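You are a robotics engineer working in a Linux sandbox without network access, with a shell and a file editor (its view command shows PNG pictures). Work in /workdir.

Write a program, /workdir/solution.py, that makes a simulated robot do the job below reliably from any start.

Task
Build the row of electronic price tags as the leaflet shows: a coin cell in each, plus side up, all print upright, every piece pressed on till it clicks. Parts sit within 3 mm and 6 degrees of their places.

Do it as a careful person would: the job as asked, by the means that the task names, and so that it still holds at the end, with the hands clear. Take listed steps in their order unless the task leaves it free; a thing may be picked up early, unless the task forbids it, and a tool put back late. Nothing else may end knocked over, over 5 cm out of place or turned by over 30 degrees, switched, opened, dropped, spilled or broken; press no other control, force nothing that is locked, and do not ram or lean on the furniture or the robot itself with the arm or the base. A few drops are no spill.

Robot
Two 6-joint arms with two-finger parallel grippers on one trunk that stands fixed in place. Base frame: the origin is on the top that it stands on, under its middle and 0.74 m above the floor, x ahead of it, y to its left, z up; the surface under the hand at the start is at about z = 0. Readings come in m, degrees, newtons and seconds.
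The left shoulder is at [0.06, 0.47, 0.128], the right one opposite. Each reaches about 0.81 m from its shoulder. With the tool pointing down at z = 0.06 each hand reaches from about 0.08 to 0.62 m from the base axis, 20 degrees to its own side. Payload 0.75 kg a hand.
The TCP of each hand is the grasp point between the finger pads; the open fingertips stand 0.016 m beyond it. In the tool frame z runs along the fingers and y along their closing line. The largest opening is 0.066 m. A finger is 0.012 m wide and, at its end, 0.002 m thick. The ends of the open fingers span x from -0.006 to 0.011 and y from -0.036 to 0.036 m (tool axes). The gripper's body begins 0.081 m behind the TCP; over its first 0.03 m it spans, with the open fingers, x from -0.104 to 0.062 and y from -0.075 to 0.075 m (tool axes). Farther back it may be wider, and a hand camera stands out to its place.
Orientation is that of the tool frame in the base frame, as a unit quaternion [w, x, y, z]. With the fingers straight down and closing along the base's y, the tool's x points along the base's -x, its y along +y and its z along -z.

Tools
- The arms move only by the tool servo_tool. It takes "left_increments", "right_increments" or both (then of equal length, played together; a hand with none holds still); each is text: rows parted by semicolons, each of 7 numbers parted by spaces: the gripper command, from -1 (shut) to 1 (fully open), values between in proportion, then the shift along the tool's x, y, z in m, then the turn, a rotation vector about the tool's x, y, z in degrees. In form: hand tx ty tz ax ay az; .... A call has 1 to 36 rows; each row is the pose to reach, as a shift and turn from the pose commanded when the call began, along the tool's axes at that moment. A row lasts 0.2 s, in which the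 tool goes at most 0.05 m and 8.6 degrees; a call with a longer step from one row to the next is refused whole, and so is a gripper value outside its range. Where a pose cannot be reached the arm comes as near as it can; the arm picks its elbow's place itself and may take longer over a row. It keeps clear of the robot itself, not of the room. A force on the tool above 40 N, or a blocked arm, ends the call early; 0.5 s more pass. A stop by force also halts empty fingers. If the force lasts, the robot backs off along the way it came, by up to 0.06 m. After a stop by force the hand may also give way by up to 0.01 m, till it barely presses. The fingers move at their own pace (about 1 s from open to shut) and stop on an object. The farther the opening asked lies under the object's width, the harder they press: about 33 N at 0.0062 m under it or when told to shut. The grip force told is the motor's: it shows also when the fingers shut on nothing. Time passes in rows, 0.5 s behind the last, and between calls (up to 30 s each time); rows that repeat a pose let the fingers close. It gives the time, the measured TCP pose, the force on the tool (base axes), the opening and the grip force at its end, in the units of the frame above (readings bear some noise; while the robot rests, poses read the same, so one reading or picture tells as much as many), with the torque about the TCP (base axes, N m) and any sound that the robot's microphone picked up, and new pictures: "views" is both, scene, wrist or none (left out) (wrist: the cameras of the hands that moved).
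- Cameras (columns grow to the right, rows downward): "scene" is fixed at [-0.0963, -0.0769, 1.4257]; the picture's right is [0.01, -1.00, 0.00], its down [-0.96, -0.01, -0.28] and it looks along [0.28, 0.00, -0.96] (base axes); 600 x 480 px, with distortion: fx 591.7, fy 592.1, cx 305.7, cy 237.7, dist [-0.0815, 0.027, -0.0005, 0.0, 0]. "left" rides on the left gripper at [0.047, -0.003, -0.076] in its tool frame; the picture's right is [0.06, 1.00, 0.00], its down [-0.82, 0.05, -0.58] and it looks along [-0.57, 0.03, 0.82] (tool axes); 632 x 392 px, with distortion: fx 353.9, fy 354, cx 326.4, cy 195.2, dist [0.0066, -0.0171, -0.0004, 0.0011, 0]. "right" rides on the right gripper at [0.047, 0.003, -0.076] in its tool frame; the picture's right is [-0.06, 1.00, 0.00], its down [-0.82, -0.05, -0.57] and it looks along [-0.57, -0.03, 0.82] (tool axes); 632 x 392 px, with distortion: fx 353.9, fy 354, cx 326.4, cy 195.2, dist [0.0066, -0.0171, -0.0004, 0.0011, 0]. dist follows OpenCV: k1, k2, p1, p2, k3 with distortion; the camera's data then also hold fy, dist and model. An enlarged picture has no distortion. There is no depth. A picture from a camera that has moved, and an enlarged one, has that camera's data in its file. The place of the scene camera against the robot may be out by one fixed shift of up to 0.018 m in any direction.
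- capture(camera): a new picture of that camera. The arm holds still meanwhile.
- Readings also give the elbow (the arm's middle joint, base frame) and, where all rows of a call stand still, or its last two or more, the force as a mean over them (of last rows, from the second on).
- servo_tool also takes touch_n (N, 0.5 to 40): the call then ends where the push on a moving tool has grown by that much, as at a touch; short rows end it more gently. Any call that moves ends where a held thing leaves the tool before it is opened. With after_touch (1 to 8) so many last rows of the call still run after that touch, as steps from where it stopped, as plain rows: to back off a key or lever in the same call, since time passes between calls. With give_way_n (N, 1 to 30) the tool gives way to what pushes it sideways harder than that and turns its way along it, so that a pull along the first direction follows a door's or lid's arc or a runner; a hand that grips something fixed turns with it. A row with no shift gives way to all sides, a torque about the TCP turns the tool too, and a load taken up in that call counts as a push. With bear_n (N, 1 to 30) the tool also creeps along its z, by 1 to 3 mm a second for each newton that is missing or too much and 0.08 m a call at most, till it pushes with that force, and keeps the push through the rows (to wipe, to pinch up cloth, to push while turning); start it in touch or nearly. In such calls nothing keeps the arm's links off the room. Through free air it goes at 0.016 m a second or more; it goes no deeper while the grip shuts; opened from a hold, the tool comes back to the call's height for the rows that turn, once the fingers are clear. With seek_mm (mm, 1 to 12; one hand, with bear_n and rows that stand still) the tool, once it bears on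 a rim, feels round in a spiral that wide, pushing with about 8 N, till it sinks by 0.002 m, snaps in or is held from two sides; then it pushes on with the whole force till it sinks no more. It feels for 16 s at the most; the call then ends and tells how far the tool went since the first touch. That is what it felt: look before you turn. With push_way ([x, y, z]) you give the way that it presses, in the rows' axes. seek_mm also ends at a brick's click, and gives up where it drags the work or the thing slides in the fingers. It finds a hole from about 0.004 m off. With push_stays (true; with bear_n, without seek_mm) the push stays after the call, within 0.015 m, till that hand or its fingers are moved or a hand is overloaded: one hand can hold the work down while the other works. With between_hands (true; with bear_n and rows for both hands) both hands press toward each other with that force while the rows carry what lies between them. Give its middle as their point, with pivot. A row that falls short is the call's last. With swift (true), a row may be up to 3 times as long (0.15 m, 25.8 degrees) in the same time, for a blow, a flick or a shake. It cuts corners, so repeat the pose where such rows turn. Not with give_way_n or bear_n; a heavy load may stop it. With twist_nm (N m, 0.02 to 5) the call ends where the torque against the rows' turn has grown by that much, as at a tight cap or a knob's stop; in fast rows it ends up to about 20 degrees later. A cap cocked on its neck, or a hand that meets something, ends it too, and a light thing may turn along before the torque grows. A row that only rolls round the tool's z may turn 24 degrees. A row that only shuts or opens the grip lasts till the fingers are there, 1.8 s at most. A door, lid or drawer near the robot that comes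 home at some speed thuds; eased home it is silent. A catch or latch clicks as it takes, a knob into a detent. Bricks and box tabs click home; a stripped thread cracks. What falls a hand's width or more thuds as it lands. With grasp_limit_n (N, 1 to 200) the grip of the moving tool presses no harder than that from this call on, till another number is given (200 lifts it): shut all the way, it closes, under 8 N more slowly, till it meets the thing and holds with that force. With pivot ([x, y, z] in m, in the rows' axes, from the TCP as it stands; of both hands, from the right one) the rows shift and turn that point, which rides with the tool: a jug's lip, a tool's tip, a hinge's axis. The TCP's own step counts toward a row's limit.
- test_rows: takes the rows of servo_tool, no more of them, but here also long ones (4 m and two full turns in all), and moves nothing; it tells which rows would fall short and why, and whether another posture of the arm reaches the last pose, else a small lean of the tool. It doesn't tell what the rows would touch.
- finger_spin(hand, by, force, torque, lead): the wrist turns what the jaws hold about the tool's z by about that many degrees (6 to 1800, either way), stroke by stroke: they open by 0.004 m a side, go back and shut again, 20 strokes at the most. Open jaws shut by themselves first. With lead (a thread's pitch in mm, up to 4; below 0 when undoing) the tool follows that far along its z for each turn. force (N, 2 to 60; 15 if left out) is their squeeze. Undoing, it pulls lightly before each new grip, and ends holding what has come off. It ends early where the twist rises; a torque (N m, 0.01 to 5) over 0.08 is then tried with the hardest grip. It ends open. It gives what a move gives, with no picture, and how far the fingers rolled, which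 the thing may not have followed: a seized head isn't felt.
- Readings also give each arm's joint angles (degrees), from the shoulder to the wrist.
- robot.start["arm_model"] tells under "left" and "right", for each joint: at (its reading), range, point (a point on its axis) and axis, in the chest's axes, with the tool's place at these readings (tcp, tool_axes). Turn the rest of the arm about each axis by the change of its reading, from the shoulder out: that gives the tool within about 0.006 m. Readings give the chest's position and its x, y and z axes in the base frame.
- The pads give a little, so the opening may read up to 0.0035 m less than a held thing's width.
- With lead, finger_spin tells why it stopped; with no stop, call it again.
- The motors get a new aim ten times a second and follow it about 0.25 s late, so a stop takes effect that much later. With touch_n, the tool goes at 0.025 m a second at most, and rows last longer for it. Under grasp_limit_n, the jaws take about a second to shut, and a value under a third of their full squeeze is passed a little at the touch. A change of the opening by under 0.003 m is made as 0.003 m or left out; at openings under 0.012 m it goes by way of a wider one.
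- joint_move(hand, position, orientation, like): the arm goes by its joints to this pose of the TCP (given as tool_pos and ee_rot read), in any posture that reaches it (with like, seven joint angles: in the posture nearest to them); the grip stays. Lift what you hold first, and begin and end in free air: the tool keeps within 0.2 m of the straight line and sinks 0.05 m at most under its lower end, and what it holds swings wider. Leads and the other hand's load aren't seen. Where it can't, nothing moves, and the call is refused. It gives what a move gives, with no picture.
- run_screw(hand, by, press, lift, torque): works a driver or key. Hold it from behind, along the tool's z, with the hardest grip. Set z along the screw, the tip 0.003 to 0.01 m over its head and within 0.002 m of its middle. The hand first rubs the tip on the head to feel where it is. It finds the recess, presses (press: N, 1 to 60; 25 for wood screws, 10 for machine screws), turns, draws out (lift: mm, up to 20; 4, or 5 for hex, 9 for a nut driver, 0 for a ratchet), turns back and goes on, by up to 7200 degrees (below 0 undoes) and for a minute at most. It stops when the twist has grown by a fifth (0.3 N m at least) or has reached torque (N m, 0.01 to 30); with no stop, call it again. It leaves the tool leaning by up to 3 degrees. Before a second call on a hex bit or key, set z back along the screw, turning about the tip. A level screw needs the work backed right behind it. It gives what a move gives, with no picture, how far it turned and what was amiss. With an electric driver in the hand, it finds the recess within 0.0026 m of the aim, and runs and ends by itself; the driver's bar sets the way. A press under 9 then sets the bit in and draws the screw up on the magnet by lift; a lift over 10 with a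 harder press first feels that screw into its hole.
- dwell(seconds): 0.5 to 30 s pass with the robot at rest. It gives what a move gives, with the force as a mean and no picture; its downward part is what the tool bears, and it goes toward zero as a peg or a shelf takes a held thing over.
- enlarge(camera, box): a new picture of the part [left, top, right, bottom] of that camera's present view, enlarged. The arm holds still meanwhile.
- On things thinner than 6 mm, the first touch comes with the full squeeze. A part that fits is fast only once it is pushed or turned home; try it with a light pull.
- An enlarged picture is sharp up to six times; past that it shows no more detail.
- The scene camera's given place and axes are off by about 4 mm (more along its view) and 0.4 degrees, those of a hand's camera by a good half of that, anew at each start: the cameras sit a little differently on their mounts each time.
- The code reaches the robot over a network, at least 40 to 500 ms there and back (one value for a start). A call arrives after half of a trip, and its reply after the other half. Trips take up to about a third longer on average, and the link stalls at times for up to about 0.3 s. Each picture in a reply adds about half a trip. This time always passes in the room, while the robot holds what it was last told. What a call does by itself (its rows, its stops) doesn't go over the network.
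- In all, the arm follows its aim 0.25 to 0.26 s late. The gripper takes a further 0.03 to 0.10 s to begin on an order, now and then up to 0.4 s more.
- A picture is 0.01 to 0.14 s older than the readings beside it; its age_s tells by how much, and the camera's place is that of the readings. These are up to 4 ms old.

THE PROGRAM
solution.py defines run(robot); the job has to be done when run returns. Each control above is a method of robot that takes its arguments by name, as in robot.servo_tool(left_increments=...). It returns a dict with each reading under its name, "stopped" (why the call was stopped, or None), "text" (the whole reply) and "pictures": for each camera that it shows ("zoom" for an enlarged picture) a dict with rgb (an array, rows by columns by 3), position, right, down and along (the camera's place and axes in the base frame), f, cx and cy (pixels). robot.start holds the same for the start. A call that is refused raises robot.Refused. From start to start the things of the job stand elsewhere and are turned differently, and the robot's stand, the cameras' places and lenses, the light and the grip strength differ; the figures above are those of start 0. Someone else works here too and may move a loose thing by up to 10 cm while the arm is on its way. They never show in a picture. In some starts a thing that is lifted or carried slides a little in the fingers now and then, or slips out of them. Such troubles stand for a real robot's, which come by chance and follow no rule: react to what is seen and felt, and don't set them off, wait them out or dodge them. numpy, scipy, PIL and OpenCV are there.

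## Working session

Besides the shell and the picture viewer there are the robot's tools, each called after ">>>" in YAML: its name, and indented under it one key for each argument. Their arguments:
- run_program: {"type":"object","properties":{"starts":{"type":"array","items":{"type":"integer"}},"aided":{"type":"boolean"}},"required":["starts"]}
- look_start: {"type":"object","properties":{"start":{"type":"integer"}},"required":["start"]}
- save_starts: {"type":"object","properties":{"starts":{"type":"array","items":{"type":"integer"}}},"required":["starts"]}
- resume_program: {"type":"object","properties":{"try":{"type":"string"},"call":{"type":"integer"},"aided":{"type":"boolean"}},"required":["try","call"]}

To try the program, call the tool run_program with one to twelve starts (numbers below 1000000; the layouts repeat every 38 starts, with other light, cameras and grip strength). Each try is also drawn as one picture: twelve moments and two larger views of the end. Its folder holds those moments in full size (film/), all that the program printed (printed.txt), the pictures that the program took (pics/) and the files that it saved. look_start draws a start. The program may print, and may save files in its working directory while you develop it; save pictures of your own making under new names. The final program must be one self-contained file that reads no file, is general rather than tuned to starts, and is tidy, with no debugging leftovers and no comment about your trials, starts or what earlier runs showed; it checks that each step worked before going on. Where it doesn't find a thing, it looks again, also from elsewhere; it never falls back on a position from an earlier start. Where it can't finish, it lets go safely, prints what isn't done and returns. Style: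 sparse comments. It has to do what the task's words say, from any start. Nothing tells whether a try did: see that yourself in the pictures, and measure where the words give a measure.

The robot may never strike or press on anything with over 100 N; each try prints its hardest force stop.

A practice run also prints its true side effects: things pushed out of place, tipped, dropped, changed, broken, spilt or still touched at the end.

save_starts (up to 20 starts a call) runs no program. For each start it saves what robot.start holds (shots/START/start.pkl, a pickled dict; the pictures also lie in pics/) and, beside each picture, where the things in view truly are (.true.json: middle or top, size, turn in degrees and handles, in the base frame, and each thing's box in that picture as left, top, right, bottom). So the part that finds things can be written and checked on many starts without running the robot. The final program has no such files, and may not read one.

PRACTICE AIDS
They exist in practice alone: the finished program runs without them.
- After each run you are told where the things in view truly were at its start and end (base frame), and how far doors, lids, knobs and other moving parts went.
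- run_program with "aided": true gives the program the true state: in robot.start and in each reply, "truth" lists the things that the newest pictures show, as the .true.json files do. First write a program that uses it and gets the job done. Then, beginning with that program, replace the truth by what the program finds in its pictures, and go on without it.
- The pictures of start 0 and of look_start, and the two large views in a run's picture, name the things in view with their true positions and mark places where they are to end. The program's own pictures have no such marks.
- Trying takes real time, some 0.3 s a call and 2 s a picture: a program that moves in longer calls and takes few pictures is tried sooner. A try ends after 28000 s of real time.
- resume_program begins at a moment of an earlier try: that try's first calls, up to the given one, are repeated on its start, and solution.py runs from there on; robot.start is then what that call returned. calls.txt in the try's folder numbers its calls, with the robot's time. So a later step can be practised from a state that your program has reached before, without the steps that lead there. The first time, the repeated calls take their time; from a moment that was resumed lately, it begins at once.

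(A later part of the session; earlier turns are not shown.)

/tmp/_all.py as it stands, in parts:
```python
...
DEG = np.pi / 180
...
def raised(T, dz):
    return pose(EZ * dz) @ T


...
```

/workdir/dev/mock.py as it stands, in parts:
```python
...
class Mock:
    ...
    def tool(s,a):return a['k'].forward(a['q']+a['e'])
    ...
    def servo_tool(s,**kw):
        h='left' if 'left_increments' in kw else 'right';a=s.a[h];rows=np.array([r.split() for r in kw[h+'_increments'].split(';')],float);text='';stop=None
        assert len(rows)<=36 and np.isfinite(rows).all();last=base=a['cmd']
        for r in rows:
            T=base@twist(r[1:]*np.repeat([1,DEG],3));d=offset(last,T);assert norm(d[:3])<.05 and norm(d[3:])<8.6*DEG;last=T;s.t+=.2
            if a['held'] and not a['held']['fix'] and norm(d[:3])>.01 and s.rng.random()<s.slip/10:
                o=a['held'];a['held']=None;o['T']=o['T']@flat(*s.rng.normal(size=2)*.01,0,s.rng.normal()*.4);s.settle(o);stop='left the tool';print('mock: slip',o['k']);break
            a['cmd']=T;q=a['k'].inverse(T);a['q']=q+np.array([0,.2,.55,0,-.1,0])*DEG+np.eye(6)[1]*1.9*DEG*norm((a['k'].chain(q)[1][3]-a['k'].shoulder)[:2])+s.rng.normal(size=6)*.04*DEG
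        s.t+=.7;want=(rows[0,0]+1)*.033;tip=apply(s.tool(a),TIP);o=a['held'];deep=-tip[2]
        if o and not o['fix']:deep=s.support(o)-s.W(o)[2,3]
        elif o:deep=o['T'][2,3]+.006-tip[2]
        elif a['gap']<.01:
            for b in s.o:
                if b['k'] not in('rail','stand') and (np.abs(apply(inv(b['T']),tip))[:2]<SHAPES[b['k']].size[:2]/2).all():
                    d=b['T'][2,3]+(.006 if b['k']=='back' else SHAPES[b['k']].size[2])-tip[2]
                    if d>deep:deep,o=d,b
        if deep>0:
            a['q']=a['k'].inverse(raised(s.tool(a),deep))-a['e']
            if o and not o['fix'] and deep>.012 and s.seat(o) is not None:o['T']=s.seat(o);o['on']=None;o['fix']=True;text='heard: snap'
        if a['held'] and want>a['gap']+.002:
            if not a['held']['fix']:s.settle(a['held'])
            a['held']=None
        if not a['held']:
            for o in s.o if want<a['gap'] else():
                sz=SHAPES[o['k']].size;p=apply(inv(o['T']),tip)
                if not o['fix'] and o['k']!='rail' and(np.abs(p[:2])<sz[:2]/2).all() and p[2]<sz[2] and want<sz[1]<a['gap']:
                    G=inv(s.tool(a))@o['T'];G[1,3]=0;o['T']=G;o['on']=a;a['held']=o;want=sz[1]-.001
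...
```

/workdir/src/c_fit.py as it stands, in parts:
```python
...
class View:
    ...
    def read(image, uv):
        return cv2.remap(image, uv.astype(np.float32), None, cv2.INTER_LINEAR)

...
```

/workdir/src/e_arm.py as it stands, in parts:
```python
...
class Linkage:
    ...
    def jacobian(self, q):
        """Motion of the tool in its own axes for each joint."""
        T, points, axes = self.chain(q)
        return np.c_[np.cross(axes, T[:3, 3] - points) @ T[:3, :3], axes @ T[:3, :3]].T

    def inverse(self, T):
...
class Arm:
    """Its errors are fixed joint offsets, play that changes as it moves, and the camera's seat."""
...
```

```bash
cd /workdir; head -50 /tmp/mock/log.txt | cut -c1-150
```

```text
   3    6 p0 PLAN back [0.118 0.196 0.   ] -0.135 left 0.0
   5   13 p1    see back 0.97 573 [ 0.1 -0.4  0.   0.1 -0.1  0.9] 0
   5   13 p1 pick miss back [-0.1  0.4 49.7 -0.1  0.1 -1. ]
   7   16 p2    see back 0.99 619 [-0.1  0.1 -0.  -0.   0.1  0. ] 0
   7   16 p2 pick miss back [ 0.2 -0.  20.3  0.1 -0.  -0.1]
   9   18 p3    see back 0.99 615 [-0.1  0.1 -0.2 -0.1  0.   0. ] 0
   9   18 p3 pick miss back [-0.  -0.1 -0.   0.   0.  -0. ]
  10   19 p3 shut 0.037
  12   20 p4    see back 0.98 569 [ 0.  -1.5 -0.  -0.1  0.   0. ] 1
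  12   20 p4 held [-0.4 -1.1  0.2 -0.   0.   0.1]
  15   26 p5    see back 0.98 569 [ 0. -0. -0. -0. -0.  0.] 0
  15   26 p5    see rail 1.0 366 [-1.1 -3.   0.4 -0.2  0.6 -0. ] 1
  17   28 p6    see back 0.98 577 [ 0. -0. -0.  0. -0.  0.] 0
  17   28 p6    see rail 0.97 391 [ 0.6 -0.  -0.5  0.   0.2  0. ] 0
  18   30 p6 hover
  19   30 p7    see back 0.99 572 [-0.1 -0.   0.2  0.2  0.2  0. ] 0
  19   30 p7    see rail 0.9 322 [ 0.1 -0.  -0.2 -0.   0.2  0. ] 0
  19   30 p7   miss back [-0.9  0.3  5.7  0.1  0.2  0. ] True True true -1.3 0.3 6 yaw 0 tilt 0
  21   34 p7 down
  22   34 p8    see back 0.99 573 [ 0.1  0.  -0.2 -0.1 -0.2 -0. ] 0
  22   34 p8    see rail 0.93 379 [-0.1 -0.2  0.  -0.4 -0.1 -0. ] 1
  22   34 p8   miss back [-4.5 -3.7  2.5 -1.2  1.2  0.1] True True true -4.9 -3.8 3 yaw 0 tilt 0
  23   36 p8 hover
  24   36 p9    see back 0.99 572 [-0.   0.   0.  -0.1  0.  -0. ] 0
  24   36 p9    see rail 0.91 338 [ 0.3  0.1 -0.2  0.   0.1  0. ] 0
  24   36 p9   miss back [-0.3 -0.2  5.9 -0.1  0.   0.1] True True true -0.7 -0.2 6 yaw 0 tilt 0
  26   40 p9 down
  27   40 p10    see back 0.99 573 [-0.   0.   0.1  0.   0.   0. ] 0
  27   40 p10    see rail 0.95 378 [-0.  -0.2 -0.1 -0.3  0.  -0. ] 0
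  27   40 p10   miss back [-5.2 -4.1  2.6 -1.2  1.5 -0. ] True True true -5.4 -4.2 3 yaw -0 tilt 0
  28   42 p10 hover
  29   42 p11    see back 0.99 571 [-0.  -0.   0.1  0.2  0.1  0. ] 0
  29   42 p11    see rail 0.99 339 [-1.3  0.2  0.7  0.2 -0.   0.1] 2
  29   42 p11   miss back [ 0.1  0.3  6.1  0.1  0.1 -0. ] True True true -0.5 0.2 7 yaw -0 tilt 0
  31   46 p11 down
  32   46 p12    see back 0.95 576 [ 0.1  0.  -0.1 -0.1 -0.1 -0. ] 0
  32   46 p12    see rail 0.82 410 [-1.  -0.2  0.7 -0.1 -0.3 -0. ] 1
  32   46 p12   miss back [-4.4 -3.4  2.3 -1.2  1.3  0.1] True True true -5.5 -3.5 3 yaw 0 tilt 0
  33   48 p12 hover
  34   48 p13    see back 0.99 572 [-0.1 -0.   0.1  0.1  0.1 -0. ] 0
  34   48 p13    see rail 0.93 340 [-0.7  0.1  0.5  0.1 -0.1 -0. ] 1
  34   48 p13   miss back [-0.2  0.   5.9  0.   0.2  0. ] True True true -1.3 0.0 7 yaw 0 tilt 0
  36   52 p13 down
  37   52 p14    see back 0.95 573 [ 0.   0.  -0.1 -0.1 -0.1 -0. ] 0
  37   52 p14    see rail 0.84 420 [-0.4 -0.2  0.3 -0.3 -0.3 -0. ] 1
  37   52 p14   miss back [-4.6 -4.   2.3 -1.2  1.3  0.1] True True true -5.9 -4.1 3 yaw 0 tilt 0
  38   54 p14 hover
  39   54 p15    see back 0.99 569 [-0.  -0.   0.1  0.1  0.1  0. ] 0
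  39   54 p15    see rail 0.89 352 [ 1.1  0.2 -0.7  0.1  0.4  0.1] 2
  39   54 p15   miss back [-0.3  0.1  5.9  0.   0.  -0.1] True True true -1.4 0.1 7 yaw -0 tilt 0
```

```bash
cd /workdir; python3 - <<'E'
p='dev/mock.py';s=open(p).read()
s=s.replace("a['cmd']=T;q=a['k'].inverse(T);a['q']=q+np.array","a['cmd']=T;q=a['k'].inverse(T);c=q+np.array")
s=s.replace("+s.rng.normal(size=6)*.04*DEG\n","+s.rng.normal(size=6)*.04*DEG;a['q']=np.clip(a['q'],c-Arm.FRICTION,c+Arm.FRICTION)\n")
s=s.replace("            a['q']=a['k'].inverse(raised(s.tool(a),deep))-a['e']\n","            tq=a['k'].jacobian(a['q'])[:3].T@s.tool(a)[2,:3];F=deep/(tq@(tq/Arm.STIFFNESS));T=raised(s.tool(a),deep)\n            if F>3:T=s.tool(dict(a,q=q0))\n            a['q']=a['k'].inverse(T)-a['e']\n")
s=s.replace("deep>.012 and","F>14 and").replace("last=base=a['cmd']","last=base=a['cmd'];q0=a['q']")
s=s.replace("if F>3:T=s.tool(dict(a,q=q0))","if F>3:T0=s.tool(dict(a,q=q0));T0[2,3]=T[2,3];T=T0")
open(p,'w').write(s)
E
timeout 550 python3 dev/mock.py 0 2>&1 | tail -8; grep -c . /tmp/mock/log.txt; grep -E "PLAN|SEATED|NO CL|LOST|RELAY" /tmp/mock/log.txt | tail -32 | cut -c1-80 | paste - -
```

```text
mock: seated 15 of 15 sim 850 real 270
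1052
 105  146 p39 PLAN back [0.128 0.31  0.   ] 0.135 right -9.0	 105  146 p39 RELAY -0.57 left [ 0.12 -0.04  0.  ]
 124  173 p45 PLAN back [ 0.12 -0.04 -0.  ] 0.135 right 0.0	 152  216 p55 SEATED back 0
 153  216 p56 PLAN cell [0.266 0.028 0.013] -0.012 right 0.0	 186  261 p66 SEATED cell 1
 187  261 p67 PLAN cell [ 0.27  -0.022  0.013] -0.012 right 0.0	 220  304 p77 SEATED cell 1
 221  304 p78 PLAN cell [0.261 0.078 0.013] -0.012 left 0.0	 266  373 p88 SEATED cell 1
 267  373 p89 PLAN cell [ 0.274 -0.071  0.013] -0.012 left -0.85	 314  447 p99 NO CLICK cell
 315  447 p100 PLAN cell [0.386 0.016 0.012] -0.012 left -0.11	 362  513 p111 SEATED cell 1
 363  513 p112 PLAN black [ 0.141 -0.194  0.   ] 0.0 right 0.0	 391  555 p122 SEATED black 0
 392  555 p123 PLAN green [ 0.234 -0.349  0.   ] 0.0 right -0.08	 419  591 p133 SEATED green 0
 420  591 p134 PLAN red [ 0.446 -0.45   0.   ] 0.0 right -1.3	 447  628 p144 SEATED red 0
 448  628 p145 PLAN orange [ 0.255 -0.454  0.   ] 0.0 right -2.66	 448  628 p145 RELAY -0.17 right [ 0.12 -0.04  0.  ]
 466  655 p151 PLAN orange [ 0.12  -0.039  0.   ] 0.0 left 0.0	 494  697 p161 SEATED orange 0
 495  697 p162 PLAN flag [ 0.255 -0.266 -0.   ] 0.0 right 0.0	 523  741 p172 SEATED flag 0
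 524  741 p173 PLAN stop [0.173 0.005 0.   ] 0.185 right 0.0	 551  778 p183 SEATED stop 0
 552  778 p184 PLAN stop [ 0.287 -0.137 -0.   ] -0.185 left -9.0	 552  778 p184 RELAY 0.0 right [0.2 0.  0. ]
 570  801 p190 PLAN stop [0.2 0.  0. ] -0.185 left 0.0	 598  844 p200 SEATED stop 0
```

>>> run_program:
  starts: [0,5,13,31]
  aided: true

```text
start 0: the program ran to its end; ended at 2912 s after 2052 calls; force stops 0; side effects: none; picture: runs/015_start0/film.png
truly, at the start (base frame, m): tag rail middle [0.383, -0.052, 0.007], turned -92.0 degrees; coin cell middle [0.261, 0.078, 0.016], turned -85.0 degrees; coin cell middle [0.266, 0.028, 0.016], turned -85.0 degrees; coin cell middle [0.27, -0.022, 0.016], turned -85.0 degrees; coin cell middle [0.274, -0.071, 0.016], turned -85.0 degrees; end stop middle [0.173, 0.005, 0.008], turned -115.0 degrees; tag back middle [0.428, 0.277, 0.006], turned -83.0 degrees; noodle sauce tag front middle [0.255, -0.454, 0.005], turned 165.0 degrees; tag back middle [0.118, 0.196, 0.006], turned 153.0 degrees; pickled greens tag front middle [0.234, -0.349, 0.005], turned 151.0 degrees; sale flag middle [0.255, -0.266, 0.008], turned 105.0 degrees; tag back middle [0.274, 0.255, 0.006], turned -49.0 degrees; stock powder tag front middle [0.446, -0.45, 0.005], turned 175.0 degrees; tag back middle [0.128, 0.31, 0.006], turned -36.0 degrees; table salt tag front middle [0.141, -0.194, 0.005], turned 8.0 degrees; end stop middle [0.287, -0.137, 0.008], turned 32.0 degrees
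truly, at the end (base frame, m): tag rail middle [0.366, -0.02, 0.007], turned -90.0 degrees; coin cell middle [0.261, 0.078, 0.016], turned -85.0 degrees; coin cell middle [0.27, -0.022, 0.016], turned -85.0 degrees; coin cell middle [0.274, -0.071, 0.016], turned -85.0 degrees; end stop middle [0.367, -0.205, 0.015], turned -89.0 degrees; tag back middle [0.366, -0.077, 0.013], turned -89.0 degrees; noodle sauce tag front middle [0.365, 0.115, 0.021], turned -90.0 degrees; tag back middle [0.365, 0.115, 0.013], turned -90.0 degrees; pickled greens tag front middle [0.366, 0.037, 0.021], turned -89.0 degrees; sale flag middle [0.366, -0.02, 0.015], turned -89.0 degrees; tag back middle [0.366, 0.037, 0.013], turned -90.0 degrees; stock powder tag front middle [0.366, -0.077, 0.021], turned -89.0 degrees; tag back middle [0.366, -0.155, 0.013], turned -90.0 degrees; table salt tag front middle [0.366, -0.155, 0.021], turned -90.0 degrees; end stop middle [0.365, 0.167, 0.017], turned -90.0 degrees; price tag chart middle [0.627, -0.26, 0.133], turned -90.0 degrees

start 5: the program ran to its end; ended at 3712 s after 2098 calls; force stops 5, the hardest at 57 N; side effects: none; picture: runs/015_start5/film.png
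truly, at the start (base frame, m): tag rail middle [0.286, 0.001, 0.007], turned -89.0 degrees; coin cell middle [0.175, 0.061, 0.016], turned -85.0 degrees; coin cell middle [0.179, 0.011, 0.016], turned -85.0 degrees; coin cell middle [0.183, -0.038, 0.016], turned -85.0 degrees; coin cell middle [0.188, -0.088, 0.016], turned -85.0 degrees; end stop middle [0.191, 0.464, 0.008], turned 89.0 degrees; tag back middle [0.179, 0.246, 0.006], turned 6.0 degrees; noodle sauce tag front middle [0.361, -0.035, 0.006], turned -14.0 degrees; tag back middle [-0.014, 0.154, 0.006], turned -143.0 degrees; pickled greens tag front middle [0.031, -0.21, 0.005], turned -104.0 degrees; sale flag middle [0.142, -0.304, 0.008], turned 38.0 degrees; tag back middle [0.284, 0.308, 0.006], turned 51.0 degrees; stock powder tag front middle [0.225, -0.466, 0.005], turned 31.0 degrees; tag back middle [0.373, 0.409, 0.006], turned -167.0 degrees; table salt tag front middle [0.376, -0.194, 0.005], turned 64.0 degrees; end stop middle [0.325, -0.336, 0.008], turned 53.0 degrees
truly, at the end (base frame, m): tag rail middle [0.299, -0.268, 0.006], turned -84.0 degrees; coin cell middle [0.268, -0.047, 0.006], turned -82.0 degrees; coin cell middle [0.179, 0.011, 0.016], turned -85.0 degrees; coin cell middle [0.183, -0.039, 0.016], turned -85.0 degrees; end stop middle [0.191, 0.464, 0.008], turned 89.0 degrees; tag back middle [0.285, -0.133, 0.014], turned -84.0 degrees; noodle sauce tag front middle [0.38, -0.034, 0.006], turned -9.0 degrees; tag back middle [0.293, -0.211, 0.013], turned -84.0 degrees; pickled greens tag front middle [0.263, 0.066, 0.013], turned -83.0 degrees; sale flag middle [0.264, -0.001, 0.011], turned -84.0 degrees; tag back middle [0.305, -0.324, 0.011], turned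 -84.0 degrees; stock powder tag front middle [0.214, -0.471, 0.005], turned 14.0 degrees; tag back middle [0.373, 0.409, 0.006], turned -167.0 degrees; table salt tag front middle [0.385, -0.197, 0.005], turned 78.0 degrees; end stop middle [0.3, -0.202, 0.024], turned 10.0 degrees; price tag chart middle [0.532, -0.256, 0.133], turned -90.0 degrees

start 13: the program ran to its end; ended at 902 s after 656 calls; force stops 33, the hardest at 70 N; side effects: none; picture: runs/015_start13/film.png
truly, at the start (base frame, m): tag rail middle [0.325, -0.053, 0.007], turned -87.0 degrees; coin cell middle [0.202, 0.084, 0.016], turned -104.0 degrees; coin cell middle [0.19, 0.036, 0.016], turned -104.0 degrees; coin cell middle [0.178, -0.013, 0.016], turned -104.0 degrees; coin cell middle [0.165, -0.061, 0.016], turned -104.0 degrees; end stop middle [0.168, 0.154, 0.008], turned -97.0 degrees; tag back middle [0.111, 0.312, 0.006], turned 173.0 degrees; noodle sauce tag front middle [0.241, -0.442, 0.005], turned 170.0 degrees; tag back middle [0.202, 0.409, 0.006], turned 29.0 degrees; pickled greens tag front middle [0.161, -0.267, 0.005], turned -107.0 degrees; sale flag middle [0.434, -0.059, 0.008], turned -34.0 degrees; tag back middle [0.319, 0.315, 0.006], turned 78.0 degrees; stock powder tag front middle [0.404, -0.232, 0.006], turned 100.0 degrees; tag back middle [0.418, 0.297, 0.006], turned -164.0 degrees; table salt tag front middle [0.268, -0.215, 0.006], turned 98.0 degrees; end stop middle [0.246, -0.32, 0.008], turned 91.0 degrees
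truly, at the end (base frame, m): tag rail middle [0.322, -0.048, 0.007], turned -87.0 degrees; coin cell middle [0.197, 0.094, 0.014], turned -132.0 degrees; coin cell middle [0.189, 0.036, 0.016], turned -104.0 degrees; coin cell middle [0.177, -0.012, 0.016], turned -104.0 degrees; coin cell middle [0.165, -0.061, 0.016], turned -104.0 degrees; end stop middle [0.343, 0.204, 0.008], turned -72.0 degrees; tag back middle [0.111, 0.312, 0.006], turned 173.0 degrees; noodle sauce tag front middle [0.316, 0.087, 0.021], turned -88.0 degrees; tag back middle [0.202, 0.409, 0.006], turned 29.0 degrees; pickled greens tag front middle [0.161, -0.267, 0.005], turned -107.0 degrees; sale flag middle [0.322, -0.048, 0.015], turned -88.0 degrees; tag back middle [0.316, 0.087, 0.013], turned -88.0 degrees; stock powder tag front middle [0.404, -0.232, 0.006], turned 100.0 degrees; tag back middle [0.418, 0.297, 0.006], turned -164.0 degrees; table salt tag front middle [0.267, -0.215, 0.006], turned 98.0 degrees; end stop middle [0.33, -0.233, 0.015], turned -87.0 degrees

start 31: the program ran to its end; ended at 3501 s after 2485 calls; force stops 24, the hardest at 47 N; side effects: none; picture: runs/015_start31/film.png
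truly, at the start (base frame, m): tag rail middle [0.348, -0.083, 0.007], turned 92.0 degrees; coin cell middle [0.273, 0.027, 0.016], turned -90.0 degrees; coin cell middle [0.273, -0.023, 0.016], turned -90.0 degrees; coin cell middle [0.273, -0.073, 0.016], turned -90.0 degrees; coin cell middle [0.273, -0.123, 0.016], turned -90.0 degrees; end stop middle [0.216, -0.038, 0.008], turned 103.0 degrees; tag back middle [0.298, 0.466, 0.006], turned -52.0 degrees; noodle sauce tag front middle [0.183, -0.109, 0.005], turned 30.0 degrees; tag back middle [0.119, 0.146, 0.006], turned 6.0 degrees; pickled greens tag front middle [0.234, -0.216, 0.005], turned 170.0 degrees; sale flag middle [0.539, -0.074, 0.008], turned -165.0 degrees; tag back middle [0.4, 0.277, 0.006], turned 4.0 degrees; stock powder tag front middle [0.241, -0.361, 0.005], turned 72.0 degrees; table salt tag front middle [0.39, -0.418, 0.005], turned -141.0 degrees; end stop middle [0.167, -0.372, 0.008], turned 135.0 degrees; cell stand middle [0.273, -0.048, 0.007], turned -90.0 degrees
truly, at the end (base frame, m): tag rail middle [0.278, 0.006, 0.012], turned 59.0 degrees; coin cell middle [0.223, -0.003, 0.016], turned -106.0 degrees; coin cell middle [0.183, -0.093, 0.015], turned -115.0 degrees; end stop middle [0.363, 0.207, 0.019], turned 88.0 degrees; tag back middle [0.348, 0.121, 0.014], turned -121.0 degrees; noodle sauce tag front middle [0.348, 0.122, 0.022], turned -121.0 degrees; tag back middle [0.308, 0.055, 0.016], turned -121.0 degrees; pickled greens tag front middle [0.302, 0.049, 0.028], turned -121.0 degrees; sale flag middle [0.28, 0.01, 0.028], turned 63.0 degrees; tag back middle [0.249, -0.043, 0.02], turned -121.0 degrees; stock powder tag front middle [0.249, -0.043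, 0.028], turned -121.0 degrees; tag back middle [0.208, -0.109, 0.023], turned -122.0 degrees; table salt tag front middle [0.209, -0.109, 0.031], turned -121.0 degrees; end stop middle [0.167, -0.372, 0.008], turned 135.0 degrees; price tag chart middle [0.618, -0.328, 0.133], turned -91.0 degrees; slotted block middle [0.355, 0.85, 0.01], turned -90.0 degrees
```

```bash
cd /workdir; grep -E "PLAN|SEATED|NO CL|LOST|RELAY|SLIP" runs/015_start0/log.txt | cut -c1-70 | awk '{$2="";$3="";print}' | paste - - - | head -30; grep -v "see " runs/015_start0/log.txt | head -90 | cut -c1-4,13-130
```

```text
3   PLAN back [0.118 0.196 0. ] -0.135 left 0.0	60   SEATED back 1	61   PLAN back [0.274 0.255 0. ] -0.057 left -0.1
89   SEATED back 0	90   PLAN back [0.428 0.277 0. ] 0.057 right -9.0	90   RELAY -1.27 left [ 0.12 -0.04 0. ]
108   PLAN back [ 0.118 -0.041 0.001] 0.057 right 0.0	139   SEATED back 0	140   PLAN back [0.128 0.31 0. ] 0.135 right -9.0
140   RELAY -0.57 left [ 0.12 -0.04 0. ]	159   PLAN back [ 0.119 -0.04 0.002] 0.135 right 0.0	186   SEATED back 0
187   PLAN cell [0.266 0.028 0.013] -0.012 right 0.0	234   NO CLICK cell	235   PLAN cell [ 0.378 -0.091 0.011] -0.012 right 0.0
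287   NO CLICK cell	288   PLAN cell [ 0.378 -0.091 0.011] -0.012 right 0.0	335   NO CLICK cell
336   PLAN cell [ 0.378 -0.092 0.012] -0.012 right 0.0	383   NO CLICK cell	384   PLAN cell [ 0.378 -0.094 0.012] -0.012 right 0.0
431   NO CLICK cell	432   PLAN cell [ 0.381 -0.095 0.011] -0.012 right 0.0	481   NO CLICK cell
482   PLAN cell [ 0.382 -0.097 0.011] -0.012 right 0.0	529   NO CLICK cell	530   PLAN cell [ 0.383 -0.098 0.011] -0.012 right 0.0
590   NO CLICK cell	591   PLAN cell [ 0.381 -0.099 0.012] -0.012 right 0.0	600   PLAN cell [ 0.38 -0.099 0.012] -0.012 right 0.0
620   PLAN cell [ 0.383 -0.092 0.012] -0.012 right 0.0	667   NO CLICK cell	668   PLAN cell [ 0.385 -0.09 0.011] -0.012 right 0.0
725   NO CLICK cell	726   PLAN cell [ 0.383 -0.092 0.011] -0.012 right 0.0	746   PLAN cell [ 0.383 -0.092 0.013] -0.012 right 0.0
801   NO CLICK cell	802   PLAN cell [ 0.383 -0.091 0.012] -0.012 right 0.0	821   PLAN cell [ 0.383 -0.091 0.013] -0.012 right 0.0
868   NO CLICK cell	869   PLAN cell [ 0.383 -0.092 0.012] -0.012 right 0.0	878   PLAN cell [ 0.383 -0.092 0.013] -0.012 right 0.0
885   LOST cell [ 0.383 -0.092 0.013] [([0.385, -0.082, 0.01	885   PLAN cell [ 0.385 -0.082 0.01 ] -0.012 right 0.0	936   NO CLICK cell
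937   PLAN cell [ 0.381 -0.091 0.012] -0.012 right 0.0	992   NO CLICK cell	993   PLAN black [ 0.141 -0.194 0. ] 0.0 right 0.0
1040   SEATED black 0	1041   PLAN green [ 0.234 -0.349 0. ] 0.0 right -0.4	1072   SEATED green 0
1073   PLAN red [ 0.446 -0.45 0. ] 0.0 right -1.3	1104   SEATED red 0	1105   PLAN orange [ 0.255 -0.454 0. ] 0.0 right -3.01
1105   RELAY -0.17 right [ 0.12 -0.04 0. ]	1123   PLAN orange [ 0.117 -0.042 -0.002] 0.0 left 0.0	1161   SEATED orange 0
1162   PLAN flag [ 0.255 -0.266 0. ] 0.0 right 0.0	1192   SEATED flag 0	1193   PLAN stop [ 0.173 0.005 -0.001] 0.185 right 0.0
1260   NO CLICK stop	1261   PLAN stop [ 0.371 -0.231 0.007] 0.185 right 0.0	1297   SEATED stop 0
1298   PLAN stop [ 0.282 -0.143 -0.005] -0.185 left -9.0	1298   RELAY 0.0 right [0.2 0. 0. ]	1318   PLAN stop [ 0.199 -0.001 -0.001] -0.185 left 0.0
1410   NO CLICK stop	1411   PLAN stop [0.383 0.152 0.01 ] -0.185 left 0.0	1481   NO CLICK stop
1482   PLAN stop [0.38 0.152 0.008] -0.185 left 0.0	1569   NO CLICK stop	1570   PLAN stop [0.378 0.156 0.007] -0.185 left 0.0
1660   NO CLICK stop	1661   PLAN stop [0.375 0.156 0.008] -0.185 left 0.0	1730   NO CLICK stop
1731   PLAN stop [0.374 0.157 0.007] -0.185 left 0.0	1811   NO CLICK stop	1812   PLAN stop [0.371 0.161 0.008] -0.185 left 0.0
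1889   NO CLICK stop	1890   PLAN stop [0.371 0.162 0.006] -0.185 left 0.0	1974   NO CLICK stop
1975   PLAN stop [0.367 0.164 0.008] -0.185 left 0.0	2050   NO CLICK stop	
   3 PLAN back [0.118 0.196 0.   ] -0.135 left 0.0
   5 pick miss back [-1.8  3.5 54.3  0.6  0.3  0.7]
   7 pick miss back [-1.   0.3 20.2  0.1  0.1  0.1]
   9 pick miss back [ 0.   0.2  1.5  0.  -0.1 -0. ]
  11 pick miss back [ 1.  -1.  -0.6 -0.1 -0.1  0. ]
  12 shut 0.0369
  14 held [-0.5 -2.3  0.4  0.2 -0.1  0.1]
  20 hover
  21   miss back [0.6 0.4 6.5 0.2 0.1 0. ] True True true -2.1 1.2 8 yaw 0 tilt 0
  23 down
  240   miss back [ 0.1 -0.6  1.4  0.2  0.2 -0.2] True True true -3.1 0.2 3 yaw 0 tilt 0
  250 push 10 [0.33, -0.76, 13.26] 0 [ 0.3 -0.   0.5  0.1  0.2 -0. ]
  260 push 15 [-0.95, 1.22, 16.66] 0 [ 0.6  0.2  0.7 -0.1  0.1 -0.2]
  270 push 20 [-2.22, 2.6, 20.26] 0 [ 0.5  0.2  1.2  0.  -0.  -0.2]
  280 push 25 [3.01, -4.0, 27.22] 0 [ 0.6  0.2  1.3  0.  -0.  -0.2]
  290 push 30 [-1.62, 2.23, 29.23] 0 [ 0.7  0.1  1.4  0.  -0.  -0.2]
  300 pressed
  311   miss back [-0.5 -0.5  0.5  0.2  2.  -0. ] True True true -3.1 -0.8 0 yaw 0 tilt 2
  321 hover
  332   miss back [-2.9 -0.5  2.3 -0.3  0.7 -0. ] True True true -4.1 0.1 2 yaw 0 tilt 1
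  342 hover
  353   miss back [-0.7  0.7  2.5 -0.   0.3  0. ] True True true -2.1 0.2 3 yaw 0 tilt 0
  373 down
  384   miss back [0.1 0.3 1.9 0.2 0.1 0.1] True True true -2.1 0.2 3 yaw 0 tilt 0
  394 push 10 [0.48, -0.76, 11.82] 0 [-0.1 -0.1  0.7 -0.1  0.2  0.1]
  404 push 15 [1.26, -2.09, 18.36] 0 [ 0.1 -0.2  0.9 -0.1  0.2  0.1]
  414 push 20 [-1.84, 1.28, 20.65] 0 [ 0.4 -0.4  1.   0.   0.3  0.1]
  424 push 25 [0.39, -1.27, 25.61] 0 [ 0.7 -0.4  1.5  0.   0.3  0.1]
  434 push 30 [3.67, -4.73, 32.56] 0 [ 0.9 -0.4  1.6  0.   0.3  0.1]
  444 pressed
  455   miss back [ 0.3  0.1  1.2 -0.1  1.6 -0.2] True True true -2.1 0.2 1 yaw 0 tilt 2
  475 left
  486   miss back [ 0.7  0.1  0.7  0.1 -0.   0.2] True True true -1.1 0.3 1 yaw 0 tilt 0
  526 push 5 [-2.86, 3.91, 8.52] 0 [ 0.2 -0.2  0.1  0.2  0.2 -0. ]
  536 push 10 [1.75, -2.16, 14.69] 0 [ 0.1  0.2  0.2 -0.1  0.1  0. ]
  546 push 15 [2.91, -3.75, 19.99] 0 [ 0.1  0.4  0.3 -0.1  0.1  0. ]
  556 push 20 [-2.97, 2.86, 22.21] 0 [ 0.9 -0.1  0.4  0.   0.2  0.1]
  566 !! servo_tool None heard: snap
  566 push 25 [1.49, -2.14, 26.68] 1 [ 0.6 -0.4  1.3 -0.1  0.1  0.1]
  596 left
  607   miss back [ 1.1  0.  -0.4  0.   0.1  0.2] True True true 0.9 1.3 0 yaw 0 tilt 0
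  607 SEATED back 1
  618   miss back [ 1.5 -0.  -0.8 -0.   0.1  0.2] True True true 0.9 1.3 0 yaw 0 tilt 0
  618 PLAN back [0.274 0.255 0.   ] -0.057 left -0.1
  649 pick miss back [-3.3  1.6 50.4  0.   0.2  0.1]
  660 pick miss back [ 0.8 -0.1 20.5  0.1 -0.1  0.1]
  681 pick miss back [ 1.4 -0.2 -0.3  0.   0.   0.1]
  691 shut 0.0369
  712 held [-1.5 -0.8  0.1 -0.1  0.1  0.1]
  774 hover
  785   miss back [ 0.5  0.3  6.3  0.3 -0.  -0. ] True True true -0.1 1.0 7 yaw 0 tilt 0
  805 down
  816   miss back [ 0.7  0.2  0.4  0.2 -0.2  0. ] True True true -0.0 0.0 1 yaw 0 tilt 0
  826 push 10 [1.92, -3.3, 15.06] 0 [0.2 0.1 0.1 0.  0.  0. ]
  836 push 15 [-3.47, 4.52, 18.05] 0 [ 0.5 -0.4  0.2  0.1  0.2  0. ]
  846 !! servo_tool None heard: snap
  846 push 20 [-4.37, 5.9, 19.86] 1 [ 0.6 -0.6  1.1  0.1  0.2  0.2]
  856 pressed
  867   miss back [ 0.5 -0.  -0.7  0.1 -0.2 -0.1] True True true -0.1 1.0 0 yaw 0 tilt 0
  887 left
  898   miss back [ 0.6 -0.  -0.8  0.3 -0.4 -0.1] True True true -0.0 0.0 0 yaw 0 tilt 0
  898 SEATED back 0
  909   miss back [ 0.6 -0.  -0.9  0.3 -0.4 -0.1] True True true -0.0 0.0 0 yaw 0 tilt 0
  909 PLAN back [0.428 0.277 0.   ] 0.057 right -9.0
  909 RELAY -1.27 left [ 0.12 -0.04  0.  ]
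  930 pick miss back [-0.5  0.5 50.5 -0.1  0.2 -0.2]
  951 pick miss back [-0.3 -0.6 20.4 -0.2  0.2 -0.1]
  972 pick miss back [-1.2 -1.1 -0.8 -0.1  0.1 -0.1]
  982 shut 0.0369
 1003 held [ 1.1 -0.9  0.7  0.1  0.   0.2]
 1085    lost cell 1.0 27
 1085 PLAN back [ 0.118 -0.041  0.001] 0.057 right 0.0
 1126 pick miss back [ 2.1 -0.9 53.9 -0.4 -0.3  0.8]
 1147 pick miss back [-1.1 -0.2 21.1  0.  -0.   0. ]
 1168 pick miss back [-1.   1.3  1.3  0.3  0.   0.2]
 1189 pick miss back [ 0.  -0.8 -0.7 -0.3 -0.1  0.2]
 1199 shut 0.0369
 1210 held [ 0.4 -1.1  0.4 -0.4 -0.1 -0.1]
 1241    lost cell 0.93 29
 1272 hover
 1283   miss back [-0.2 -1.   7.1  0.2 -0.1  0.1] True True true -0.9 -1.0 8 yaw 0 tilt 1
 1303 down
 1314   miss back [ 0.1  0.1  0.1  0.1 -0.1  0.2] True True true 0.0 -0.0 1 yaw 0 tilt 1
 1324 push 10 [1.32, 1.34, 14.12] 0 [-0.4 -0.3  0.1  0.  -0.  -0. ]
 1334 push 15 [0.6, 0.53, 17.82] 0 [-0.5 -0.4  0.3 -0.   0.  -0. ]
 1344 !! servo_tool None heard: snap
 1344 push 20 [-1.17, -1.56, 20.06] 1 [-0.2 -0.5  1.5 -0.  -0.2 -0.2]
 1354 pressed
 1365   miss back [ 0.6 -0.2 -0.9 -0.1 -0.4  0.4] True True true 0.0 -0.0 0 yaw 0 tilt 0
 1385 left
```

```bash
cd /workdir; cat > dev/lg.sh <<'E'
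#!/bin/bash
# lg.sh RUN from to [pattern to drop]
awk -v a=$2 -v b=$3 '$1>=a && $1<=b' /workdir/runs/$1/log.txt | grep -vE "${4:-see }" | awk '{$2="";$3="";print}' | sed 's/  */ /g;s/\[ /[/g;s/ \]/]/g;s/True/T/g;s/False/F/g' | cut -c1-120
E
chmod +x dev/lg.sh; dev/lg.sh 015_start0 187 234 "xxx" | grep -vE "see (back|rail)" | head -90; echo; dev/lg.sh 015_start0 993 2052 | grep -B1 SEATED | grep miss
```

```text
187 see stop 0.94 53 [-0.3 0.1 -0.4 0.5 0.4 0.1] 2
187 miss back [0.5 -0.2 -0.8 -0.3 -0.3 -0.3] T T true 0.1 -0.3 0 yaw 0 tilt 0
187 PLAN cell [0.266 0.028 0.013] -0.012 right 0.0
190 see cell 0.88 81 [4.5 -0.9 -0.1 0.2 -0.7 0.1] 6
190 see cell 0.89 83 [-0.7 -0.2 1. 0.1 0.2 0.1] 2
190 see cell 0.86 84 [-0.1 -0.2 -0.2 0.1 -0.1 -0.1] 0
190 see cell 0.98 81 [0. 0.5 -0.6 -0.2 0.3 -0.] 1
190 pick miss cell [-3.7 -2.3 54.9 0.3 1. 0.2]
192 see cell 0.93 83 [0.4 -0.6 1.2 0.3 0.1 0.] 2
192 see cell 0.97 67 [0.1 -0. 0.5 0. 0.1 0.1] 0
192 see cell 0.95 60 [-0.1 -0. 0. 0.2 -0. 0.] 1
192 see cell 0.94 51 [-0.1 0.1 0. -0. -0.5 -0.] 2
192 pick miss cell [0.6 -1. 15.4 -0.3 -0.5 0.1]
194 see cell 0.92 83 [0.4 -0.1 0.2 0.4 0.1 0.] 2
194 see cell 0.96 45 [-0.1 0.1 -0.2 0.1 -0.1 -0.] 0
194 see cell 0.95 37 [0.1 0.1 -0.1 0.2 -0. 0.] 1
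194 pick miss cell [1.4 -1.6 -0.3 -0.2 -0.3 0.]
195 shut 0.0229
197 see cell 0.9 62 [-0.1 -0.5 0.6 -0.9 0.3 0.3] 1
197 see cell 0.93 83 [0.6 -0.6 -0.4 -0. -0.2 0.2] 1
197 see cell 0.9 84 [0.1 -0.2 0.1 0.2 -0.1 -0.1] 1
197 see cell 0.88 78 [0.1 -0. -0.1 -0.1 -0. -0.1] 1
197 held [0.5 1.3 0.3 -0.5 -0. 0.1]
199 see cell 0.77 62 [-0.1 -0.3 0.6 0.8 0.9 0.4] 1
201 see cell 0.66 61 [-0.1 -1.5 1.5 2.3 -0.5 -0.3] 11
202 hover
203 see cell 0.79 61 [0. 0.2 0.8 -1.9 0.2 0.1] 7
203 miss cell [0.4 -0.2 7.6 -1.4 0. -0.] T T true 1.0 0.6 6 yaw 0 tilt 1
205 down
206 see cell 0.77 61 [-0. 0.1 0.1 -0.7 -0.1 -0.] 1
206 miss cell [-0.9 0.8 3.9 -0.7 0.2 -0.3] T T true -1.1 1.5 3 yaw 0 tilt 0
208 left
209 see cell 0.94 83 [-0.2 -1.7 -0.9 -2.2 0.1 1.] 5
209 miss cell [0.2 -0.6 3. -2.1 0.6 0.3] T T true 1.0 -0.4 1 yaw 2 tilt 0
213 push 5 [0.68, 2.03, 8.41] 0 [-0.1 -0.3 1.1 -0. -0. -0.]
214 push 10 [-1.88, -1.7, 13.21] 0 [-0.1 -0.3 1.2 0.1 -0. 0.]
215 push 15 [0.69, 1.27, 17.99] 0 [-0.1 -0.4 1.3 0.1 -0. 0.]
216 push 20 [3.81, 5.05, 23.58] 0 [-0.2 -0.4 1.4 0.1 -0. 0.]
217 push 25 [2.63, 3.88, 27.74] 0 [-0.2 -0.5 1.5 -0. -0.1 -0.1]
218 push 30 [-0.61, 0.17, 30.72] 0 [-0.1 -0.6 1.5 0.1 -0.1 -0.1]
221 left
222 see cell 0.89 82 [0.4 0.5 -1.2 0.7 0.2 0.8] 1
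222 miss cell [0.4 -0.4 2.5 -1.6 0.7 0.8] T T true 0.0 -0.4 1 yaw 2 tilt 0
226 push 5 [2.47, 3.43, 11.61] 0 [-0.2 0.4 0.6 -0.1 0. -0.]
227 push 10 [1.83, 2.34, 14.77] 0 [-0.2 0.4 0.6 -0. -0.1 -0.]
228 push 15 [-0.84, -0.43, 18.21] 0 [-0.2 0.2 0.7 -0.1 -0.2 -0.1]
229 push 20 [-2.87, -2.87, 20.32] 0 [-0.1 -0. 0.7 -0.2 -0.2 -0.1]
230 push 25 [-1.44, -0.34, 26.1] 0 [0.2 -0.3 0.8 -0.1 -0.2 -0.1]
231 push 30 [-1.37, -0.17, 32.47] 0 [0.2 -0.4 0.9 -0. -0.2 -0.1]
234 NO CLICK cell

1040 miss black [1.6 -0.1 -1.8 0.4 1. 0.2] T F true 0.0 0.0 1 yaw 1 tilt 0
1072 miss green [1.5 0. -0.9 -0.9 0.8 0.4] T F true 0.0 -0.0 1 yaw 1 tilt 0
1104 miss red [-1.1 -0.3 -0.6 0.6 0.4 0.6] T F true 0.0 -0.0 1 yaw 1 tilt 0
1161 miss orange [-0.9 -0.3 -0.8 -1. -0.1 0.2] T F true 0.0 0.0 1 yaw 0 tilt 0
1192 miss flag [-0.7 -0. -1.3 -0.1 0.4 0.3] T T true 0.0 0.0 0 yaw 0 tilt 0
1297 miss stop [1.4 -0.1 -3.6 -0.4 -0.6 1.6] T T true 0.3 -1.3 0 yaw 1 tilt 0
```

```bash
cd /workdir; for r in 5 13 31; do echo "== $r"; grep -E "SEATED|NO CL|LOST|SLIP" runs/015_start$r/log.txt | awk '{print $1,$4,$5,$6}' | cut -c1-22 | paste -sd'|' | cut -c1-1200; done; grep -h -A1 "snap" runs/015_start*/log.txt | grep push | awk '{print $5}' | sort -n | uniq -c | paste -sd' '; grep -c "snap" runs/015_start*/log.txt; grep -h '!!' runs/015_start*/log.txt | cut -c15-250 | sed 's/[0-9.]\+/N/g;s/^ *//;s/^N *//' | sort | uniq -c | sort -rn | head -12
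```

```text
== 5
29 SEATED back 0|58 SEATED back 0|88 SEATED back 0|98 LOST back [|105 LOST back [0.267|112 LOST back [0.267|183 NO CLICK back|275 NO CLICK back|353 NO CLICK back|423 NO CLICK back|430 LOST back [|516 NO CLICK back|596 NO CLICK back|666 NO CLICK back|732 NO CLICK back|803 NO CLICK back|886 NO CLICK back|957 NO CLICK back|1033 NO CLICK back|1115 SEATED back 1|1185 NO CLICK cell|1274 NO CLICK cell|1287 LOST cell [|1293 LOST cell [|1299 LOST cell [|1305 LOST cell [|1311 LOST cell [|1317 LOST cell [|1323 LOST cell [|1329 LOST cell [|1335 LOST cell [|1341 LOST cell [|1347 LOST cell [|1353 LOST cell [|1359 LOST cell [|1365 LOST cell [|1371 LOST cell [|1377 LOST cell [|1383 LOST cell [|1389 LOST cell [|1472 NO CLICK green|1566 NO CLICK green|1574 LOST green [0.254|1580 LOST green [0.259|1586 LOST green [0.259|1592 LOST green [0.259|1598 LOST green [0.259|1604 LOST green [0.259|1610 LOST green [0.259|1616 LOST green [0.259|1622 LOST green [0.259|1628 LOST green [0.259|1634 LOST green [0.259|1640 LOST green [0.259|1646 LOST green [0.259|1652 LOST green [0.259|1658 LOST green [0.259|1664 LOST green [0.259|1670 LOST green [0.259|1676 LOST green [0.259|1753 NO CLICK flag|1831 NO CLICK flag|1838
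== 13
29 SEATED back 0|95 LOST back [0.418|101 LOST back [0.418|107 LOST back [0.418|113 LOST back [0.418|119 LOST back [0.418|125 LOST back [0.418|131 LOST back [0.418|137 LOST back [0.418|182 LOST back [0.418|188 LOST back [0.418|194 LOST back [0.418|200 LOST back [0.418|206 LOST back [0.418|212 LOST back [0.418|339 LOST cell [0.201|348 LOST cell [|378 SEATED orange 0|429 SEATED flag 0|474 SEATED stop 0|484 LOST stop [|566 NO CLICK stop|575 LOST stop [|596 LOST stop [|607 LOST stop [|636 LOST stop [|642 LOST stop [0.343|649 LOST stop [0.343|655 LOST stop [0.343
== 31
31 SEATED back 0|61 SEATED back 0|113 SEATED back 0|162 SEATED back 0|210 NO CLICK cell|269 NO CLICK cell|319 NO CLICK cell|367 NO CLICK cell|417 NO CLICK cell|469 NO CLICK cell|524 NO CLICK cell|531 LOST cell [|537 LOST cell [|543 LOST cell [|549 LOST cell [|555 LOST cell [|561 LOST cell [|567 LOST cell [|573 LOST cell [|579 LOST cell [|585 LOST cell [|591 LOST cell [|597 LOST cell [|603 LOST cell [|679 NO CLICK orange|758 NO CLICK green|785 SEATED red 0|814 SEATED black 0|823 LOST orange [0.312|895 NO CLICK orange|960 SEATED orange 1|1031 NO CLICK green|1106 NO CLICK green|1177 NO CLICK green|1253 NO CLICK green|1344 NO CLICK green|1415 NO CLICK green|1491 NO CLICK green|1564 NO CLICK green|1643 NO CLICK green|1736 NO CLICK green|1816 NO CLICK green|1886 NO CLICK green|1976 NO CLICK green|2044 NO CLICK flag|2055 LOST flag [0.346|2061 LOST flag [0.345|2067 LOST flag [0.345|2073 LOST flag [0.345|2079 LOST flag [0.345|2085 LOST flag [0.345|2091 LOST flag [0.345|2152 NO CLICK stop|2216 NO CLICK stop|2305 NO CLICK stop|2312 LOST stop [0.343|2383 NO CLICK stop|2391 LOST stop [0.347|2455 NO CLICK stop|2463 LOST stop [0.35|2472 LOST stop [|2478 LOST stop [0.363|2484 LOST stop [0.363
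      1 10       6 15       8 20       9 25       1 30
runs/015_start0/log.txt:10
runs/015_start13/log.txt:4
runs/015_start31/log.txt:7
runs/015_start5/log.txt:4
     54 !! servo_tool stopped in row N (left hand): the force on the tool passed its limit at N N (the readings are from after the stop); the commanded pose is now the measured one stopped in row N (left hand): the force on the tool passed it
     22 !! servo_tool None heard: snap
     21 !! servo_tool None left hand out of reach, approached as far as the arm can: row N (row N: the arm would meet the robot's body; short by N m and N degrees)
      5 !! servo_tool stopped in row N (right hand): the force on the tool passed its limit at N N (the readings are from after the stop); the commanded pose is now the measured one stopped in row N (right hand): the force on the tool passed 
      5 !! servo_tool None left hand out of reach, approached as far as the arm can: row N (row N: the arm can't take that pose from this posture; short by N m and N degrees)
      3 !! servo_tool stopped in row N (left hand): the force on the tool passed its limit at N N (the readings are from after the stop); the commanded pose is now the measured one stopped in row N (left hand): the force on the tool passed 
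      3 ! servo_tool None heard: snap
      1 !! servo_tool None heard: pop
```

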